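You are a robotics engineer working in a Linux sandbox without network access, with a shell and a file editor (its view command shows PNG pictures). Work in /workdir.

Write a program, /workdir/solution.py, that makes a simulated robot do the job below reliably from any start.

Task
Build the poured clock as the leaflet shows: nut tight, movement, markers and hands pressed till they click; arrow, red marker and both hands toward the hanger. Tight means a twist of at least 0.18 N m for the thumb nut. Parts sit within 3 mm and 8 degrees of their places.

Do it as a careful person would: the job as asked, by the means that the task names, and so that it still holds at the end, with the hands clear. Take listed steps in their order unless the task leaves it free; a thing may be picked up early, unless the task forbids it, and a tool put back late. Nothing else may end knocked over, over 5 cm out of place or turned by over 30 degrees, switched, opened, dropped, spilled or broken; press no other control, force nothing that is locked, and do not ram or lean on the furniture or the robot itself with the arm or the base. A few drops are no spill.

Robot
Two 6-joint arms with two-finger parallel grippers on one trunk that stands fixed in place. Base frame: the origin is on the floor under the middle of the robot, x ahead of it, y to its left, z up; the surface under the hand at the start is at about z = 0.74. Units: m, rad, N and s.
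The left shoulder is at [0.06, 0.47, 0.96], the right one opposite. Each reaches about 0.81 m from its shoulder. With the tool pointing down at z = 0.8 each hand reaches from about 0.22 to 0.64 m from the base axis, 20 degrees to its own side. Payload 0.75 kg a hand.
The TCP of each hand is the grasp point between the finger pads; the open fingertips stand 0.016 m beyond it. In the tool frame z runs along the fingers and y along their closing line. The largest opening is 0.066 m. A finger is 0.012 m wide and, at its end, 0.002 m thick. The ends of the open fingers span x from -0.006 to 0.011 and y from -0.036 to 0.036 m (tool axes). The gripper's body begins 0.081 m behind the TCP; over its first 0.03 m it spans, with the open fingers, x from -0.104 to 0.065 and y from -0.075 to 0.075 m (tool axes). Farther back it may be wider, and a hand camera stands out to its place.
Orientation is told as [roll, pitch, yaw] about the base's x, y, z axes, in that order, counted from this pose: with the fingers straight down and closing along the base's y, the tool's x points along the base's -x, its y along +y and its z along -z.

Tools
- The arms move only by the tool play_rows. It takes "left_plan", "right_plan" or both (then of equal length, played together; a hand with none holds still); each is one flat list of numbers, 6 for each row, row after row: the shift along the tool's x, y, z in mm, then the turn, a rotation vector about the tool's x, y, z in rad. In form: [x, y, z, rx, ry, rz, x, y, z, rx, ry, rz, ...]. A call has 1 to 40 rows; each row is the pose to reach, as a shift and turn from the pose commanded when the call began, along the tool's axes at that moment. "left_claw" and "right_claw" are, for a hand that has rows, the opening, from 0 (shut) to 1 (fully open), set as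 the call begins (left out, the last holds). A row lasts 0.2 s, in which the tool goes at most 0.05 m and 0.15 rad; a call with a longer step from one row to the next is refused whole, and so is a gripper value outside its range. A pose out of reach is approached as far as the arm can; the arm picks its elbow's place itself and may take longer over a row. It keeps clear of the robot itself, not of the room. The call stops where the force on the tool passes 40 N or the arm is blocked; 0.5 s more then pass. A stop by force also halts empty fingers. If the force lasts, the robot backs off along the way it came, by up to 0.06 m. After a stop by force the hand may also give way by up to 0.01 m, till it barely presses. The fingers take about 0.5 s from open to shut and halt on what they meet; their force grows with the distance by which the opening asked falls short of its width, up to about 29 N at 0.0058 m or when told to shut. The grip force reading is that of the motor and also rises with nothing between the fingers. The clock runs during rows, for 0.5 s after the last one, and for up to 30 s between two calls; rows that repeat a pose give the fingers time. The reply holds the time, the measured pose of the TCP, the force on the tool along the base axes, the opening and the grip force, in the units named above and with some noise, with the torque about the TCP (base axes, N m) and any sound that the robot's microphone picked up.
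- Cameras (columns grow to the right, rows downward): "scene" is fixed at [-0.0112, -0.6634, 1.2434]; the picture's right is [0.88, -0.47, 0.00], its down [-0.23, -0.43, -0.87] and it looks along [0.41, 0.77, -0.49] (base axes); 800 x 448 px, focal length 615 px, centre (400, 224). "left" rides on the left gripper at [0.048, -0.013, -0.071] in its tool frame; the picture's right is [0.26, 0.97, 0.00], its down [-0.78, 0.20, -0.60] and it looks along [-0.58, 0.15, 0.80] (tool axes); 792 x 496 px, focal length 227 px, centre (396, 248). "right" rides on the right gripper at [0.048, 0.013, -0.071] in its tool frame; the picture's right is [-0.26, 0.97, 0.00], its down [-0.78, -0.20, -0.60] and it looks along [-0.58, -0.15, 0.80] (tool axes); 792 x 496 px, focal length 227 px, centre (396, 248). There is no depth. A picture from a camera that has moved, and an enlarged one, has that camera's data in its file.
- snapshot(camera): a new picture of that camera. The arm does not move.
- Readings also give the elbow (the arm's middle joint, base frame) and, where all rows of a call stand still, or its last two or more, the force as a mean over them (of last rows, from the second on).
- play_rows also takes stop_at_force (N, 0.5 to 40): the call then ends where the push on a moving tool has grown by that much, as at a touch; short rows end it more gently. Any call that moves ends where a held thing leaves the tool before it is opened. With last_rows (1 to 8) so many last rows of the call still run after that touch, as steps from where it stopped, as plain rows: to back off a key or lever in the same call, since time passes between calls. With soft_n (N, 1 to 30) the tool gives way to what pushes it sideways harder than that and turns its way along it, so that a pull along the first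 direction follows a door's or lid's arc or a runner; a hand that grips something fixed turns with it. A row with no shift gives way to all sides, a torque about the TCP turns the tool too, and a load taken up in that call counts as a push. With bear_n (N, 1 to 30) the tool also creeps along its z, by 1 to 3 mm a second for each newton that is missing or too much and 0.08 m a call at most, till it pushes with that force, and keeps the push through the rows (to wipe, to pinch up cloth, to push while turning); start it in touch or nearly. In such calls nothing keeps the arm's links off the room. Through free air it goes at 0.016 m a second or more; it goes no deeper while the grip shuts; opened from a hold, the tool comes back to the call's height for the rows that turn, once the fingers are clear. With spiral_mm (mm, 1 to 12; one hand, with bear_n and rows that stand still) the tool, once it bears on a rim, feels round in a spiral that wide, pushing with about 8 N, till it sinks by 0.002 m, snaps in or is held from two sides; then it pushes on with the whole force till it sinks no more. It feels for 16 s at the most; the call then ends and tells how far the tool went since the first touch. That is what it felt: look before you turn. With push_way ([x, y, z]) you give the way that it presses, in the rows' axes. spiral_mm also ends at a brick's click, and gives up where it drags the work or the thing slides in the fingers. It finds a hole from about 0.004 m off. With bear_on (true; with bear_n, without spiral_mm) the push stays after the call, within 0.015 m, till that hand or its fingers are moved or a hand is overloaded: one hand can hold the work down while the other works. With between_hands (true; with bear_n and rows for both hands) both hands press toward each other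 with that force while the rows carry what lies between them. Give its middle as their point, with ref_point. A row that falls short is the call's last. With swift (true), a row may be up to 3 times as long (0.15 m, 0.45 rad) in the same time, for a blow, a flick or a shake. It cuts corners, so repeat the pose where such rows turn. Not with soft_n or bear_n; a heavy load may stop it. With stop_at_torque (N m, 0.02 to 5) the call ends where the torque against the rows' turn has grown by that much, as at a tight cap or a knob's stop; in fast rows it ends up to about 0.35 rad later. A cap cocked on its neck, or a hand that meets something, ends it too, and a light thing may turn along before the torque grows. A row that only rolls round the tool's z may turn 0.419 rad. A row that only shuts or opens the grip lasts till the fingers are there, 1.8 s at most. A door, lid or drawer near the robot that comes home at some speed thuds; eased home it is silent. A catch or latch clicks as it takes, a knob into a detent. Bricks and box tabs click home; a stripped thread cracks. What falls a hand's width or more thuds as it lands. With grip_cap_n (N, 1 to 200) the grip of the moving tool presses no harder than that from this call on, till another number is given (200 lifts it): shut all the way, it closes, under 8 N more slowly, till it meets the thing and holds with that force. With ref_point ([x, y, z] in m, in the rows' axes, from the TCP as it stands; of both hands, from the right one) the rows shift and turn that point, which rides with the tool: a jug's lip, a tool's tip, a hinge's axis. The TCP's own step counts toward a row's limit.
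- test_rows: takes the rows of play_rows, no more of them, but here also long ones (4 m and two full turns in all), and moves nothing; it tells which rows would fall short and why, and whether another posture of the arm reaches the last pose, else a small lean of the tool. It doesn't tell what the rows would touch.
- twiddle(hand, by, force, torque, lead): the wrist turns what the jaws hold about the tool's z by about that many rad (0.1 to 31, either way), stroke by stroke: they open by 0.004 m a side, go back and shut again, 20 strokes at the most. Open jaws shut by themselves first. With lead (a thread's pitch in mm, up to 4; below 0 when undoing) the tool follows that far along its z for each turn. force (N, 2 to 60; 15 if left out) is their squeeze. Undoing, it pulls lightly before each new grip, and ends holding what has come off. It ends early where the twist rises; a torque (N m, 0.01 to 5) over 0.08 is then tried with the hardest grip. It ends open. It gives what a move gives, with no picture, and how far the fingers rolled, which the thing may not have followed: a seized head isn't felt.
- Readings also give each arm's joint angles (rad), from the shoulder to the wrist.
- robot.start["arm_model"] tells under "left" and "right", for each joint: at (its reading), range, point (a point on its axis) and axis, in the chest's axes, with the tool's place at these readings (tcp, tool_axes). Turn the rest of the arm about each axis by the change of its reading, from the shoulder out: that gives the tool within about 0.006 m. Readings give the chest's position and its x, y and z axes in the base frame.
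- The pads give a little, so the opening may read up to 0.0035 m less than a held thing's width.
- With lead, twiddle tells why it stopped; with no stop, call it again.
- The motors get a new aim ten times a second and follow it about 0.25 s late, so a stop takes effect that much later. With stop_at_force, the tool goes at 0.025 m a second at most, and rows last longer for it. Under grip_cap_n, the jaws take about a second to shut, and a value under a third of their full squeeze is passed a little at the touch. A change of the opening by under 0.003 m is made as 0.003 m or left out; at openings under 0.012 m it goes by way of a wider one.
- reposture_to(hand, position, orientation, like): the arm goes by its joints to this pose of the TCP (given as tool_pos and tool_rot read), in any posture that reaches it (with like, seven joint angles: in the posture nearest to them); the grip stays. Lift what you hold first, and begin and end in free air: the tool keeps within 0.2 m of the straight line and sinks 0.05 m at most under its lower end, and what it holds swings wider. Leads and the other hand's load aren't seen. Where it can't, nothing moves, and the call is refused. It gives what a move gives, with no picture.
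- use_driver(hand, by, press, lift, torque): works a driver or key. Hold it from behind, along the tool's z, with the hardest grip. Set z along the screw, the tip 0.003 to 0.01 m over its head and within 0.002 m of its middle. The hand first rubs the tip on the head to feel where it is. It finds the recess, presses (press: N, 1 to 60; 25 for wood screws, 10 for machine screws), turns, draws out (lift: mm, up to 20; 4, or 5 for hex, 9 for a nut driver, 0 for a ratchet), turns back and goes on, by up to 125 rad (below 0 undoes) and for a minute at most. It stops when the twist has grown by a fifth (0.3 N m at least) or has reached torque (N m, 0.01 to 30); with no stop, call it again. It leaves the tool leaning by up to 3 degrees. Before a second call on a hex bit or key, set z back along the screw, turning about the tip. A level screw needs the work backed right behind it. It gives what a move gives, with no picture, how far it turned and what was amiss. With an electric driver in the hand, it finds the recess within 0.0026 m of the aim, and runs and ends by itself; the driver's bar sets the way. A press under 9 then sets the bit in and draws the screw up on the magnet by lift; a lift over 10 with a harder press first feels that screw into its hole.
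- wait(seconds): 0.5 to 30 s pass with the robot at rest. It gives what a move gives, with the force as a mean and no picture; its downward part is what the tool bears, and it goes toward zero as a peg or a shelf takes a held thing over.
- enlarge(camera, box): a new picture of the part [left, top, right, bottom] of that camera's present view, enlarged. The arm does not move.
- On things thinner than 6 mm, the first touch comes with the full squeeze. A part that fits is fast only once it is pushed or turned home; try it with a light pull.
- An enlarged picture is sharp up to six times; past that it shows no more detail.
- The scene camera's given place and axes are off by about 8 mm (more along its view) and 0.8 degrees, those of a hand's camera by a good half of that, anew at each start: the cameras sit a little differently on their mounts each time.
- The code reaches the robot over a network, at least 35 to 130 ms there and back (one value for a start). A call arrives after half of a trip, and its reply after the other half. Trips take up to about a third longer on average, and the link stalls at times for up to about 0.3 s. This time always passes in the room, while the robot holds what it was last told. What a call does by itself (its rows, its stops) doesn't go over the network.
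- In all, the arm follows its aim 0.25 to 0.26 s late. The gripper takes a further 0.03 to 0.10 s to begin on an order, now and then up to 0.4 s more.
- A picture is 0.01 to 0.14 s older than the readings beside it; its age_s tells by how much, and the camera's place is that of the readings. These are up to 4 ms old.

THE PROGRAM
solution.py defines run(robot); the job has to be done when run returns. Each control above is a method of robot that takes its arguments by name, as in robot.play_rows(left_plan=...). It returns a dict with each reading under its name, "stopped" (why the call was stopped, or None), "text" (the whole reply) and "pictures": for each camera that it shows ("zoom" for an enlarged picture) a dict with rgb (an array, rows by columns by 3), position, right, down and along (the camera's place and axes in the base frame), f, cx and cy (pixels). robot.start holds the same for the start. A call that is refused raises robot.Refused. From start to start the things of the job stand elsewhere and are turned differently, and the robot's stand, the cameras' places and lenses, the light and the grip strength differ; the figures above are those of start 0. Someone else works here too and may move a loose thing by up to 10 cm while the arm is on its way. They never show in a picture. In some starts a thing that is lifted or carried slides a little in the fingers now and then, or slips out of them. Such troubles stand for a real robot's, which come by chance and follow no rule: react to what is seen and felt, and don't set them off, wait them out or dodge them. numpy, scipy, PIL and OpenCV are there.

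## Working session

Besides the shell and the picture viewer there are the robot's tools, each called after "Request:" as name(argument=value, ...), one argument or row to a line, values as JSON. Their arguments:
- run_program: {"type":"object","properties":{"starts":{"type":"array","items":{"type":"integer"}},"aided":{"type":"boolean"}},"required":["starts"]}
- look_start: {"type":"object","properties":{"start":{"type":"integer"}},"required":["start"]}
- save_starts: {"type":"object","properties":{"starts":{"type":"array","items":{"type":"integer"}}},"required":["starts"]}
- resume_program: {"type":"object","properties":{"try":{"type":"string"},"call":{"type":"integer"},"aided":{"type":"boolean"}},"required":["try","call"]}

Start 0 reads:
clock: 0.0
left_tool_pos: [0.3362, 0.1074, 0.977]
left_tool_rot: [0.018, 0.012, -0.001]
left_force: [-0.6, 0.4, 0.9]
left_ft_torque: [0.01, -0.01, -0.02]
left_width: 0.0661
left_gripper_force: 0.0
left_joint angles: [0.92, 0.367, 0.0, 1.344, 0.0, 1.452, 0.916]
left_elbow: [0.1589, 0.3401, 1.2191]
right_tool_pos: [0.3056, -0.1788, 1.0775]
right_tool_rot: [-0.014, 0.01, 0.002]
right_force: [-0.3, -0.1, 0.0]
right_ft_torque: [0.01, 0.01, -0.03]
right_width: 0.0661
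right_gripper_force: 0.0
right_joint angles: [0.871, 0.087, 0.0, 1.405, 0.0, 1.669, 0.867]
right_elbow: [0.1149, -0.4051, 1.2539]
chest position: [-0.0, 0.0002, 0.96]
chest axes: [[1.0, 0.0, 0.0], [0.0, 1.0, 0.0], [0.0, 0.0, 1.0]]
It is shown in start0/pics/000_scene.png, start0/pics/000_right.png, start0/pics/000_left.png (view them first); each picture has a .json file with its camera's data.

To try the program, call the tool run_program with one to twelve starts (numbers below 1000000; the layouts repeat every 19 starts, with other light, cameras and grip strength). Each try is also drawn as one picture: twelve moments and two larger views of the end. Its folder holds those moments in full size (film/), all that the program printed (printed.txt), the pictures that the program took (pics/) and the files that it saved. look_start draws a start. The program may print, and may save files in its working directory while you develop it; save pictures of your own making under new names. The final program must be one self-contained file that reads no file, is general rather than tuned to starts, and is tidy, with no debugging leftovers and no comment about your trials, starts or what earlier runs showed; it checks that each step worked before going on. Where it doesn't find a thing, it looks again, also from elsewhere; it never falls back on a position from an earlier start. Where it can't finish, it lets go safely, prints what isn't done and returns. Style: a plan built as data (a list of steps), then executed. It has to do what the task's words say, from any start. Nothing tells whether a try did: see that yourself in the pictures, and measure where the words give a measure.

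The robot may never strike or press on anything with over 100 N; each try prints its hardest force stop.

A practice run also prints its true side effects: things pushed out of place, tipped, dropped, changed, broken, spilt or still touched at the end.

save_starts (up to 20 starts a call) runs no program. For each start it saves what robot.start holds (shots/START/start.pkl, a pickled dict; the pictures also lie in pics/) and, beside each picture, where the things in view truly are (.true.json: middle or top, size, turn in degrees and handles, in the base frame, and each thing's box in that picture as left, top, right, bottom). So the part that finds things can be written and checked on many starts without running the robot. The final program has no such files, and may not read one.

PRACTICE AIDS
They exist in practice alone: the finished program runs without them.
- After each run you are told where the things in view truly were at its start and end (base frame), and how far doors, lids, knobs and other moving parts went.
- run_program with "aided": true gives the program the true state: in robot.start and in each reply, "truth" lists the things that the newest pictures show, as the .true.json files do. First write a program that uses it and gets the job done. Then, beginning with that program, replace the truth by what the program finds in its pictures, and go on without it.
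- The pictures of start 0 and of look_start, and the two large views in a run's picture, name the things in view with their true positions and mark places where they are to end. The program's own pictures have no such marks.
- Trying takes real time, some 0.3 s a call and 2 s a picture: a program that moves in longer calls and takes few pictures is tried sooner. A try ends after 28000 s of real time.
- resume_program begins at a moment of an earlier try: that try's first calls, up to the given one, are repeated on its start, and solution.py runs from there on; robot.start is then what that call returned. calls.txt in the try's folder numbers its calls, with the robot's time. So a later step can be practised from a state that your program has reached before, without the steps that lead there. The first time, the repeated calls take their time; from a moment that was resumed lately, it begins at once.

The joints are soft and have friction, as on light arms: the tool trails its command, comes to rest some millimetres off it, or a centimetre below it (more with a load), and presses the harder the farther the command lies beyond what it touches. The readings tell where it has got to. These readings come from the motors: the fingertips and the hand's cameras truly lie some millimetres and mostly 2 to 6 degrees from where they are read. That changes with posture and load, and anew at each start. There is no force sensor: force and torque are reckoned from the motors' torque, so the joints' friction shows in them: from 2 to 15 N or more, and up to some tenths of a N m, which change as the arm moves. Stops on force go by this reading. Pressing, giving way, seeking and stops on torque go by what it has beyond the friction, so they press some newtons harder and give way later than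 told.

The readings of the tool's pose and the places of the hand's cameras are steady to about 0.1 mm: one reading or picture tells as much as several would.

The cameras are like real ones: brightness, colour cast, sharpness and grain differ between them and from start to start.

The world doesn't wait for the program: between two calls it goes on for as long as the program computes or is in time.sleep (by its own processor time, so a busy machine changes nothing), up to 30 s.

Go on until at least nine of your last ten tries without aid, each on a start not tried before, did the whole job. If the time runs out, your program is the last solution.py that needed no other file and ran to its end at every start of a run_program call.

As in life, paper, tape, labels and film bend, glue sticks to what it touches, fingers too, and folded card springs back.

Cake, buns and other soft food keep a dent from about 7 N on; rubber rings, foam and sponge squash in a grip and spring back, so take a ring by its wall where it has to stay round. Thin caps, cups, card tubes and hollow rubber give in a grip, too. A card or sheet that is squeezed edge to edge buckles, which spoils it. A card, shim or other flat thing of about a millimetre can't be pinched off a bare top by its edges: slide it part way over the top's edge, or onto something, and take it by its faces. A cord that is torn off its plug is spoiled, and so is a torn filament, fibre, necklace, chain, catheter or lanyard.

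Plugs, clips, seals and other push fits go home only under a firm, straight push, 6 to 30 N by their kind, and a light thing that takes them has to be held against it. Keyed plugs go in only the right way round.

```bash
cd /workdir; ls -laR . | head -50; cat start0/pics/*.json; nproc; free -g; python3 -V
```

```text
.:
total 16
drwxr-xr-x  4 agent agent 4096 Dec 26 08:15 .
drwxr-xr-x 22 root  root  4096 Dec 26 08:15 ..
drwxr-xr-x  2 agent agent 4096 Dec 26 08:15 pics
drwxr-xr-x  3 agent agent 4096 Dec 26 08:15 start0

./pics:
total 8
drwxr-xr-x 2 agent agent 4096 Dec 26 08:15 .
drwxr-xr-x 4 agent agent 4096 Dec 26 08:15 ..

./start0:
total 12
drwxr-xr-x 3 agent agent 4096 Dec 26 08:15 .
drwxr-xr-x 4 agent agent 4096 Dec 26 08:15 ..
drwxr-xr-x 2 agent agent 4096 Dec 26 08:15 pics

./start0/pics:
total 1620
drwxr-xr-x 2 agent agent   4096 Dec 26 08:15 .
drwxr-xr-x 3 agent agent   4096 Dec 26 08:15 ..
-rw-r--r-- 1 agent agent    192 Jan  1  1970 000_left.json
-rw-r--r-- 1 agent agent 572313 Jan  1  1970 000_left.png
-rw-r--r-- 1 agent agent    200 Jan  1  1970 000_right.json
-rw-r--r-- 1 agent agent 584668 Jan  1  1970 000_right.png
-rw-r--r-- 1 agent agent    200 Jan  1  1970 000_scene.json
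-rw-r--r-- 1 agent agent 478129 Jan  1  1970 000_scene.png
{"position": [0.29, 0.094, 1.0495], "right": [-0.2539, 0.967, 0.022], "down": [0.7844, 0.1925, 0.5897], "along": [0.5659, 0.167, -0.8074], "f": 226.8, "cx": 396.0, "cy": 248.0, "age_s": 0.032}{"position": [0.2578, -0.1649, 1.1494], "right": [0.2538, 0.9671, -0.016], "down": [0.7834, -0.1959, 0.5898], "along": [0.5673, -0.1622, -0.8074], "f": 226.8, "cx": 396.0, "cy": 248.0, "age_s": 0.034}{"position": [-0.0112, -0.6634, 1.2434], "right": [0.8806, -0.4739, 0.0], "down": [-0.2338, -0.4345, -0.8698], "along": [0.4122, 0.7659, -0.4934], "f": 615.4, "cx": 400.0, "cy": 224.0, "age_s": 0.043}2
               total        used        free      shared  buff/cache   available
Mem:               3           0           3           0           0           3
Swap:              0           0           0
Python 3.13.15
```

View /workdir/start0/pics/000_scene.png

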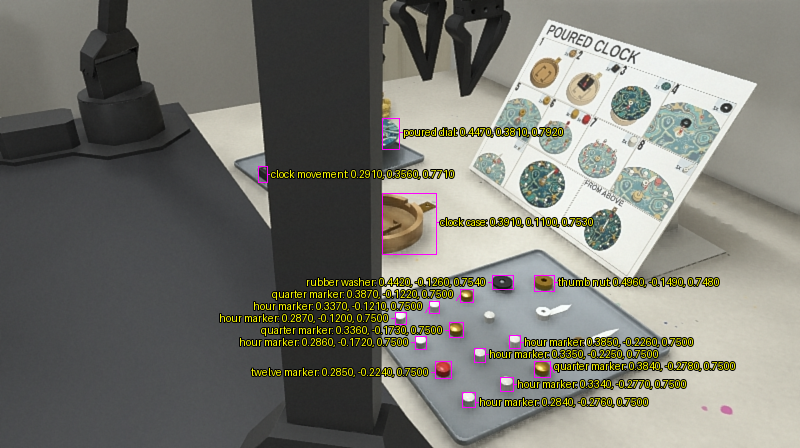

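View /workdir/start0/pics/000_right.png

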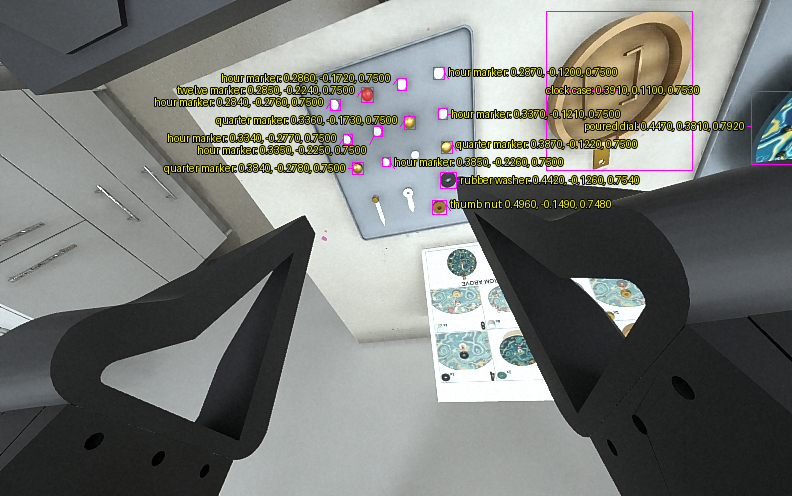

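View /workdir/start0/pics/000_left.png

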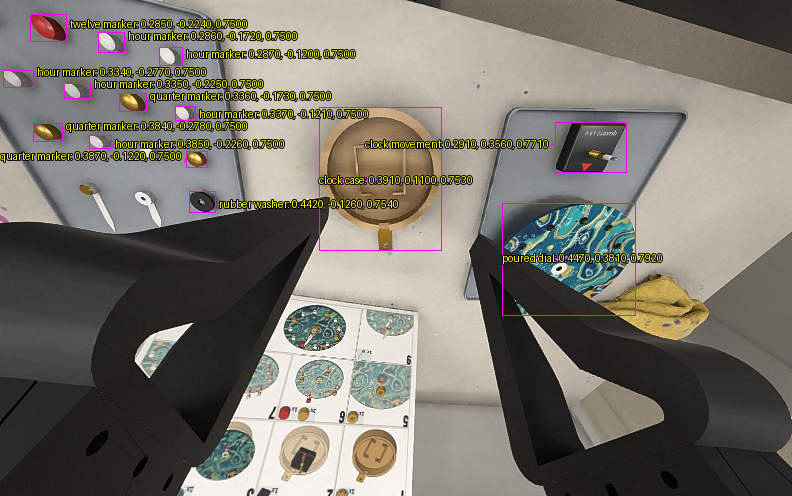

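Request:
save_starts(
  starts=[0,1,2,3,4,5,6,7,8,9,10,11,12,13,14,15,16,17,18],
)

```text
shots/0: start.pkl, pics/000_scene.true.json, pics/000_right.true.json, pics/000_left.true.json
shots/1: start.pkl, pics/000_scene.true.json, pics/000_right.true.json, pics/000_left.true.json
shots/2: start.pkl, pics/000_scene.true.json, pics/000_right.true.json, pics/000_left.true.json
shots/3: start.pkl, pics/000_scene.true.json, pics/000_right.true.json, pics/000_left.true.json
shots/4: start.pkl, pics/000_scene.true.json, pics/000_right.true.json, pics/000_left.true.json
shots/5: start.pkl, pics/000_scene.true.json, pics/000_right.true.json, pics/000_left.true.json
shots/6: start.pkl, pics/000_scene.true.json, pics/000_right.true.json, pics/000_left.true.json
shots/7: start.pkl, pics/000_scene.true.json, pics/000_right.true.json, pics/000_left.true.json
shots/8: start.pkl, pics/000_scene.true.json, pics/000_right.true.json, pics/000_left.true.json
shots/9: start.pkl, pics/000_scene.true.json, pics/000_right.true.json, pics/000_left.true.json
shots/10: start.pkl, pics/000_scene.true.json, pics/000_right.true.json, pics/000_left.true.json
shots/11: start.pkl, pics/000_scene.true.json, pics/000_right.true.json, pics/000_left.true.json
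shots/12: start.pkl, pics/000_scene.true.json, pics/000_right.true.json, pics/000_left.true.json
shots/13: start.pkl, pics/000_scene.true.json, pics/000_right.true.json, pics/000_left.true.json
shots/14: start.pkl, pics/000_scene.true.json, pics/000_right.true.json, pics/000_left.true.json
shots/15: start.pkl, pics/000_scene.true.json, pics/000_right.true.json, pics/000_left.true.json
shots/16: start.pkl, pics/000_scene.true.json, pics/000_right.true.json, pics/000_left.true.json
shots/17: start.pkl, pics/000_scene.true.json, pics/000_right.true.json, pics/000_left.true.json
shots/18: start.pkl, pics/000_scene.true.json, pics/000_right.true.json, pics/000_left.true.json
```

```bash
cd /workdir; cat > solution.py <<'EOF'
import numpy as np, pickle
def run(robot):
    s = robot.start
    print({k:v for k,v in s.items() if k not in ('pictures',)})
    r = robot.enlarge(camera='scene', box=[460,10,770,290])
    print(r['text'])
    for b in ([520,30,640,115],[590,55,750,165],[485,80,620,165],[460,140,600,220],[560,130,700,280],[380,240,680,448]):
        r = robot.enlarge(camera='scene', box=b)
    print({k:(v if k!='pictures' else {c:{a:(b if a!='rgb' else b.shape) for a,b in p.items()} for c,p in v.items()}) for k,v in r.items()})
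    r = robot.enlarge(camera='left', box=[300,90,470,260])
    r = robot.enlarge(camera='left', box=[490,100,660,320])
    r = robot.enlarge(camera='right', box=[310,40,480,240])
    print([m for m in dir(robot)])
EOF
```

```text
(no output)
```

Request:
run_program(
  starts=[0],
  aided=true,
)

```text
start 0: the program ran to its end; ended at 1 s after 10 calls; force stops 0; side effects: none; picture: runs/002_start0/film.png
truly, at the start (base frame, m): clock case middle [0.391, 0.11, 0.753], turned -78.0 degrees; poured dial middle [0.447, 0.381, 0.792], turned -81.0 degrees; rubber washer middle [0.442, -0.126, 0.754], turned 89.0 degrees; clock movement middle [0.291, 0.356, 0.771], turned -81.0 degrees; thumb nut middle [0.496, -0.149, 0.748], turned -31.0 degrees; twelve marker middle [0.285, -0.224, 0.75], turned 89.0 degrees; hour marker middle [0.334, -0.277, 0.75], turned 89.0 degrees; hour marker middle [0.287, -0.12, 0.75], turned 89.0 degrees; quarter marker middle [0.336, -0.173, 0.75], turned 89.0 degrees; hour marker middle [0.385, -0.226, 0.75], turned 89.0 degrees; hour marker middle [0.284, -0.276, 0.75], turned 89.0 degrees; quarter marker middle [0.387, -0.122, 0.75], turned 89.0 degrees; hour marker middle [0.286, -0.172, 0.75], turned 89.0 degrees; hour marker middle [0.335, -0.225, 0.75], turned 89.0 degrees; quarter marker middle [0.384, -0.278, 0.75], turned 89.0 degrees; hour marker middle [0.337, -0.121, 0.75], turned 89.0 degrees
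truly, at the end (base frame, m): clock case middle [0.391, 0.11, 0.753], turned -78.0 degrees; poured dial middle [0.447, 0.381, 0.792], turned -81.0 degrees; rubber washer middle [0.442, -0.126, 0.754], turned 89.0 degrees; clock movement middle [0.291, 0.356, 0.771], turned -81.0 degrees; thumb nut middle [0.496, -0.149, 0.748], turned -31.0 degrees; twelve marker middle [0.285, -0.224, 0.75], turned 89.0 degrees; hour marker middle [0.334, -0.277, 0.75], turned 89.0 degrees; hour marker middle [0.287, -0.12, 0.75], turned 89.0 degrees; quarter marker middle [0.336, -0.173, 0.75], turned 89.0 degrees; hour marker middle [0.385, -0.226, 0.75], turned 89.0 degrees; hour marker middle [0.284, -0.276, 0.75], turned 89.0 degrees; quarter marker middle [0.387, -0.122, 0.75], turned 89.0 degrees; hour marker middle [0.286, -0.172, 0.75], turned 89.0 degrees; hour marker middle [0.335, -0.225, 0.75], turned 89.0 degrees; quarter marker middle [0.384, -0.278, 0.75], turned 89.0 degrees; hour marker middle [0.337, -0.121, 0.75], turned 89.0 degrees
, 'foot_top_z': [0.744, 0.797]}, {'name': 'thumb nut', 'centre': [0.496, -0.149, 0.748], 'size': [0.026, 0.026, 0.009], 'yaw': -31.0, 'tilt': 0, 'foot_top_z': [0.744, 0.753]}, {'name': 'twelve marker', 'centre': [0.285, -0.224, 0.75], 'size': [0.017, 0.017, 0.011], 'yaw': 89.0, 'tilt': 0, 'foot_top_z': [0.744, 0.755]}, {'name': 'hour marker', 'centre': [0.334, -0.277, 0.75], 'size': [0.013, 0.013, 0.011], 'yaw': 89.0, 'tilt': 0, 'foot_top_z': [0.744, 0.755]}, {'name': 'hour marker', 'centre': [0.287, -0.12, 0.75], 'size': [0.013, 0.013, 0.011], 'yaw': 89.0, 'tilt': 0, 'foot_top_z': [0.744, 0.755]}, {'name': 'quarter marker', 'centre': [0.336, -0.173, 0.75], 'size': [0.017, 0.017, 0.011], 'yaw': 89.0, 'tilt': 0, 'foot_top_z': [0.744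, 0.755]}, {'name': 'hour marker', 'centre': [0.385, -0.226, 0.75], 'size': [0.013, 0.013, 0.011], 'yaw': 89.0, 'tilt': 0, 'foot_top_z': [0.744, 0.755]}, {'name': 'hour marker', 'centre': [0.284, -0.276, 0.75], 'size': [0.013, 0.013, 0.011], 'yaw': 89.0, 'tilt': 0, 'foot_top_z': [0.744, 0.755]}, {'name': 'quarter marker', 'centre': [0.387, -0.122, 0.75], 'size': [0.017, 0.017, 0.011], 'yaw': 89.0, 'tilt': 0, 'foot_top_z': [0.744, 0.755]}, {'name': 'hour marker', 'centre': [0.286, -0.172, 0.75], 'size': [0.013, 0.013, 0.011], 'yaw': 89.0, 'tilt': 0, 'foot_top_z': [0.744, 0.755]}, {'name': 'hour marker', 'centre': [0.335, -0.225, 0.75], 'size': [0.013, 0.013, 0.011], 'yaw': 89.0, 'tilt': 0, 'foot_top_z': [0.744, 0.755]}, {'name': 'quarter marker', 'centre': [0.384, -0.278, 0.75], 'size': [0.017, 0.017, 0.011], 'yaw': 89.0, 'tilt': 0, 'foot_top_z': [0.744, 0.755]}, {'name': 'hour marker', 'centre': [0.337, -0.121, 0.75], 'size': [0.013, 0.013, 0.011], 'yaw': 89.0, 'tilt': 0, 'foot_top_z': [0.744, 0.755]}], 'pictures': {'zoom': {'position': array([-0.0112, -0.6634,  1.2434]), 'right': array([ 0.8806, -0.4739,  0.    ]), 'down': array([-0.2338, -0.4345, -0.8698]), 'along': array([ 0.4122,  0.7659, -0.4934]), 'f': 1325.6, 'cx': 120.0, 'cy': -34.5, 'age_s': 0.045, 'rgb': (448, 800, 3)}}}
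['Refused', '__class__', '__delattr__', '__dict__', '__dir__', '__doc__', '__eq__', '__firstlineno__', '__format__', '__ge__', '__getattr__', '__getattribute__', '__getstate__', '__gt__', '__hash__', '__init__', '__init_subclass__', '__le__', '__lt__', '__module__', '__ne__', '__new__', '__reduce__', '__reduce_ex__', '__repr__', '__setattr__', '__sizeof__', '__static_attributes__', '__str__', '__subclasshook__', '__weakref__', '_answer', '_n', 'start']
```

```bash
cd /workdir; ls -R runs/002_start0; cat runs/002_start0/calls.txt; head -c 6000 runs/002_start0/printed.txt; ls shots/0/pics; cat shots/0/pics/000_left.true.json | head -c 3000
```

```text
runs/002_start0:
calls.txt
film
film.png
pics
printed.txt
solution.py

runs/002_start0/film:
00_0s.png
01_0s.png
02_0s.png
03_0s.png
04_0s.png
05_0s.png
06_1s.png
07_1s.png
08_1s.png
09_1s.png
10_1s.png
11_1s.png

runs/002_start0/pics:
000_left.json
000_left.png
000_right.json
000_right.png
000_scene.json
000_scene.png
001_zoom.json
001_zoom.png
002_zoom.json
002_zoom.png
003_zoom.json
003_zoom.png
004_zoom.json
004_zoom.png
005_zoom.json
005_zoom.png
006_zoom.json
006_zoom.png
007_zoom.json
007_zoom.png
008_zoom.json
008_zoom.png
009_zoom.json
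009_zoom.png
010_zoom.json
010_zoom.png
1 0.1 s enlarge
2 0.1 s enlarge
3 0.2 s enlarge
4 0.2 s enlarge
5 0.3 s enlarge
6 0.3 s enlarge
7 0.4 s enlarge
8 0.4 s enlarge
9 0.5 s enlarge
10 0.5 s enlarge
{'stopped': None, 'text': 'clock: 0.0\nleft_tool_pos: [0.3362, 0.1074, 0.977]\nleft_tool_rot: [0.018, 0.012, -0.001]\nleft_force: [-0.6, 0.4, 0.9]\nleft_ft_torque: [0.01, -0.01, -0.02]\nleft_width: 0.0661\nleft_gripper_force: 0.0\nleft_joint angles: [0.92, 0.367, 0.0, 1.344, 0.0, 1.452, 0.916]\nleft_elbow: [0.1589, 0.3401, 1.2191]\nright_tool_pos: [0.3056, -0.1788, 1.0775]\nright_tool_rot: [-0.014, 0.01, 0.002]\nright_force: [-0.3, -0.1, 0.0]\nright_ft_torque: [0.01, 0.01, -0.03]\nright_width: 0.0661\nright_gripper_force: 0.0\nright_joint angles: [0.871, 0.087, 0.0, 1.405, 0.0, 1.669, 0.867]\nright_elbow: [0.1149, -0.4051, 1.2539]\nchest position: [-0.0, 0.0002, 0.96]\nchest axes: [[1.0, 0.0, 0.0], [0.0, 1.0, 0.0], [0.0, 0.0, 1.0]]', 'clock': 0.0, 'left_tool_pos': [0.3362, 0.1074, 0.977], 'left_tool_rot': [0.018, 0.012, -0.001], 'left_force': [-0.6, 0.4, 0.9], 'left_ft_torque': [0.01, -0.01, -0.02], 'left_width': 0.0661, 'left_gripper_force': 0.0, 'left_joint angles': [0.92, 0.367, 0.0, 1.344, 0.0, 1.452, 0.916], 'left_elbow': [0.1589, 0.3401, 1.2191], 'right_tool_pos': [0.3056, -0.1788, 1.0775], 'right_tool_rot': [-0.014, 0.01, 0.002], 'right_force': [-0.3, -0.1, 0.0], 'right_ft_torque': [0.01, 0.01, -0.03], 'right_width': 0.0661, 'right_gripper_force': 0.0, 'right_joint angles': [0.871, 0.087, 0.0, 1.405, 0.0, 1.669, 0.867], 'right_elbow': [0.1149, -0.4051, 1.2539], 'chest position': [-0.0, 0.0002, 0.96], 'chest axes': [[1.0, 0.0, 0.0], [0.0, 1.0, 0.0], [0.0, 0.0, 1.0]], 'truth': [{'name': 'clock case', 'centre': [0.391, 0.11, 0.753], 'size': [0.15, 0.197, 0.026], 'yaw':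 -78.0, 'tilt': 0, 'foot_top_z': [0.74, 0.766]}, {'name': 'poured dial', 'centre': [0.447, 0.381, 0.792], 'size': [0.2, 0.2, 0.017], 'yaw': -81.0, 'tilt': 0, 'foot_top_z': [0.784, 0.801]}, {'name': 'rubber washer', 'centre': [0.442, -0.126, 0.754], 'size': [0.028, 0.028, 0.004], 'yaw': 89.0, 'tilt': 0, 'foot_top_z': [0.752, 0.756]}, {'name': 'clock movement', 'centre': [0.291, 0.356, 0.771], 'size': [0.056, 0.056, 0.054], 'yaw': -81.0, 'tilt': 0, 'foot_top_z': [0.744, 0.797]}, {'name': 'thumb nut', 'centre': [0.496, -0.149, 0.748], 'size': [0.026, 0.026, 0.009], 'yaw': -31.0, 'tilt': 0, 'foot_top_z': [0.744, 0.753]}, {'name': 'twelve marker', 'centre': [0.285, -0.224, 0.75], 'size': [0.017, 0.017, 0.011], 'yaw': 89.0, 'tilt': 0, 'foot_top_z': [0.744, 0.755]}, {'name': 'hour marker', 'centre': [0.334, -0.277, 0.75], 'size': [0.013, 0.013, 0.011], 'yaw': 89.0, 'tilt': 0, 'foot_top_z': [0.744, 0.755]}, {'name': 'hour marker', 'centre': [0.287, -0.12, 0.75], 'size': [0.013, 0.013, 0.011], 'yaw': 89.0, 'tilt': 0, 'foot_top_z': [0.744, 0.755]}, {'name': 'quarter marker', 'centre': [0.336, -0.173, 0.75], 'size': [0.017, 0.017, 0.011], 'yaw': 89.0, 'tilt': 0, 'foot_top_z': [0.744, 0.755]}, {'name': 'hour marker', 'centre': [0.385, -0.226, 0.75], 'size': [0.013, 0.013, 0.011], 'yaw': 89.0, 'tilt': 0, 'foot_top_z': [0.744, 0.755]}, {'name': 'hour marker', 'centre': [0.284, -0.276, 0.75], 'size': [0.013, 0.013, 0.011], 'yaw': 89.0, 'tilt': 0, 'foot_top_z': [0.744, 0.755]}, {'name': 'quarter marker', 'centre': [0.387, -0.122, 0.75], 'size': [0.017, 0.017, 0.011], 'yaw': 89.0, 'tilt': 0, 'foot_top_z': [0.744, 0.755]}, {'name': 'hour marker', 'centre': [0.286, -0.172, 0.75], 'size': [0.013, 0.013, 0.011], 'yaw': 89.0, 'tilt': 0, 'foot_top_z': [0.744, 0.755]}, {'name': 'hour marker', 'centre':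 [0.335, -0.225, 0.75], 'size': [0.013, 0.013, 0.011], 'yaw': 89.0, 'tilt': 0, 'foot_top_z': [0.744, 0.755]}, {'name': 'quarter marker', 'centre': [0.384, -0.278, 0.75], 'size': [0.017, 0.017, 0.011], 'yaw': 89.0, 'tilt': 0, 'foot_top_z': [0.744, 0.755]}, {'name': 'hour marker', 'centre': [0.337, -0.121, 0.75], 'size': [0.013, 0.013, 0.011], 'yaw': 89.0, 'tilt': 0, 'foot_top_z': [0.744, 0.755]}], 'arm_model': {'left': {'at': [0.91996, 0.36687, 0.0, 1.3446, -0.00017, 1.45264, 0.91717], 'range': [[-3.05433, 3.05433], [-1.81514, 1.22173], [0.0, 0.0], [0.03491, 3.10669], [-3.05433, 3.05433], [-1.8326, 2.19911], [-3.05433, 3.05433]], 'point': [[0.06, 0.47, -0.048], [0.06, 0.47, 0.0], [0.06, 0.47, 0.0], [0.1589, 0.3402, 0.2587], [0.2788, 0.1826, 0.2306], [0.3388, 0.1038, 0.2166], [0.3374, 0.1057, 0.1119]], 'axis': [[0.0, 0.0, -1.0], [0.7956, 0.6058, 0.0], [0.0, 0.0, 0.0], [0.7956, 0.6058, 0.0], [-0.5998, 0.7878, 0.1402], [0.7956, 0.6058, 0.0002], [0.0135, -0.018, 0.9997]], 'slides': [False, False, False, False, False, False, False], 'tcp': [0.3362, 0.1074, 0.0169], 'tool_axes': [[-0.9999, 0.002, 0.0128], [0.0022, 0.9998, 0.018], [-0.0127, 0.018, -0.9998]]}, 'right': {'at': [0.87057, 0.08744, 0.0, 1.40499, 0.0, 1.66801, 0.86743], 'range': [[-3.05433, 3.05433], [-1.81514, 1.22173], [0.0, 0.0], [0.03491, 3.10669], [-3.05433, 3.05433], [-1.8326, 2.19911], [-3.05433, 3.05433]], 'point': [[0.06, -0.47, -0.0481], [0.06, -0.47, 0.0], [0.06, -0.47, 0.0], [0.1151, -0.4046, 0.2937], [0.2436, -0.2521, 0.3093], [0.3078, -0.1759, 0.3172], [0.3065, -0.1774, 0.2125]], 'axis': [[0.0, 0.0, 1.0], [-0.7647, 0.6443, 0.0], [0.0, 0.0, 0.0], [-0.7647, 0.6443, 0.0], [0.6424, 0.7624, 0.0784], [-0.7647, 0.6443, -0.0001], [-0.012, -0.0143, -0.9998]], 'slides': [False, False, False, False, False, False, False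], 'tcp': [0.3055, -0.1788, 0.1175], 'tool_axes': [[-0.9999, -0.0024, 0.0112], [-0.0025, 0.9999, -0.0143], [-0.0112, -0.0143, -0.9998]]}}}
1.60 times; it has an f, cx and cy of its own
{'stopped': None, 'text': '2.15 times; it has an f, cx and cy of its own', '2.15 times; it has an f, cx and cy of its own': '', 'truth': [{'name': 'clock case', 'centre': [0.391, 0.11, 0.753], 'size': [0.15, 0.197, 0.026], 'yaw': -78.0, 'tilt': 0, 'foot_top_z': [0.74, 0.766]}, {'name': 'poured dial', 'centre': [0.447, 0.381, 0.792], 'size': [0.2, 0.2, 0.017], 'yaw': -81.0, 'tilt': 0, 'foot_top_z': [0.784, 0.801]}, {'name': 'rubber washer', 'centre': [0.442, -0.126, 0.754], 'size': [0.028, 0.028, 0.004], 'yaw': 89.0, 'tilt': 0, 'foot_top_z': [0.752, 0.756]}, {'name': 'clock movement', 'centre': [000_left.json
000_left.png
000_left.true.json
000_right.json
000_right.png
000_right.true.json
000_scene.json
000_scene.png
000_scene.true.json
{"time_s": 0.0, "things": [{"name": "clock case", "centre": [0.391, 0.11, 0.753], "size": [0.15, 0.197, 0.026], "yaw": -78.0, "tilt": 0, "foot_top_z": [0.74, 0.766], "box": [319, 107, 441, 250]}, {"name": "poured dial", "centre": [0.447, 0.381, 0.792], "size": [0.2, 0.2, 0.017], "yaw": -81.0, "tilt": 0, "foot_top_z": [0.784, 0.801], "box": [502, 203, 635, 315]}, {"name": "rubber washer", "centre": [0.442, -0.126, 0.754], "size": [0.028, 0.028, 0.004], "yaw": 89.0, "tilt": 0, "foot_top_z": [0.752, 0.756], "box": [189, 191, 215, 212]}, {"name": "clock movement", "centre": [0.291, 0.356, 0.771], "size": [0.056, 0.056, 0.054], "yaw": -81.0, "tilt": 0, "foot_top_z": [0.744, 0.797], "box": [555, 122, 626, 172]}, {"name": "thumb nut", "centre": [0.496, -0.149, 0.748], "size": [0.026, 0.026, 0.009], "yaw": -31.0, "tilt": 0, "foot_top_z": [0.744, 0.753]}, {"name": "twelve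 marker", "centre": [0.285, -0.224, 0.75], "size": [0.017, 0.017, 0.011], "yaw": 89.0, "tilt": 0, "foot_top_z": [0.744, 0.755], "box": [30, 14, 66, 41]}, {"name": "hour marker", "centre": [0.334, -0.277, 0.75], "size": [0.013, 0.013, 0.011], "yaw": 89.0, "tilt": 0, "foot_top_z": [0.744, 0.755], "box": [3, 70, 33, 87]}, {"name": "hour marker", "centre": [0.287, -0.12, 0.75], "size": [0.013, 0.013, 0.011], "yaw": 89.0, "tilt": 0, "foot_top_z": [0.744, 0.755], "box": [159, 47, 182, 65]}, {"name": "quarter marker", "centre": [0.336, -0.173, 0.75], "size": [0.017, 0.017, 0.011], "yaw": 89.0, "tilt": 0, "foot_top_z": [0.744, 0.755], "box": [119, 93, 146, 111]}, {"name": "hour marker", "centre": [0.385, -0.226, 0.75], "size": [0.013, 0.013, 0.011], "yaw": 89.0, "tilt": 0, "foot_top_z": [0.744, 0.755], "box": [89, 135, 111, 148]}, {"name": "hour marker", "centre": [0.284, -0.276, 0.75], "size": [0.013, 0.013, 0.011], "yaw": 89.0, "tilt": 0, "foot_top_z": [0.744, 0.755]}, {"name": "quarter marker", "centre": [0.387, -0.122, 0.75], "size": [0.017, 0.017, 0.011], "yaw": 89.0, "tilt": 0, "foot_top_z": [0.744, 0.755], "box": [186, 151, 207, 167]}, {"name": "hour marker", "centre": [0.286, -0.172, 0.75], "size": [0.013, 0.013, 0.011], "yaw": 89.0, "tilt": 0, "foot_top_z": [0.744, 0.755], "box": [98, 32, 124, 52]}, {"name": "hour marker", "centre": [0.335, -0.225, 0.75], "size": [0.013, 0.013, 0.011], "yaw": 89.0, "tilt": 0, "foot_top_z": [0.744, 0.755], "box": [64, 83, 90, 98]}, {"name": "quarter marker", "centre": [0.384, -0.278, 0.75], "size": [0.017, 0.017, 0.011], "yaw": 89.0, "tilt": 0, "foot_top_z": [0.744, 0.755], "box": [33, 123, 62, 141]}, {"name": "hour marker", "centre": [0.337, -0.121, 0.75], "size": [0.013, 0.013, 0.011], "yaw": 89.0, "tilt": 0, "foot_top_z": [0.744, 0.755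], "box": [175, 106, 195, 120]}]}
```

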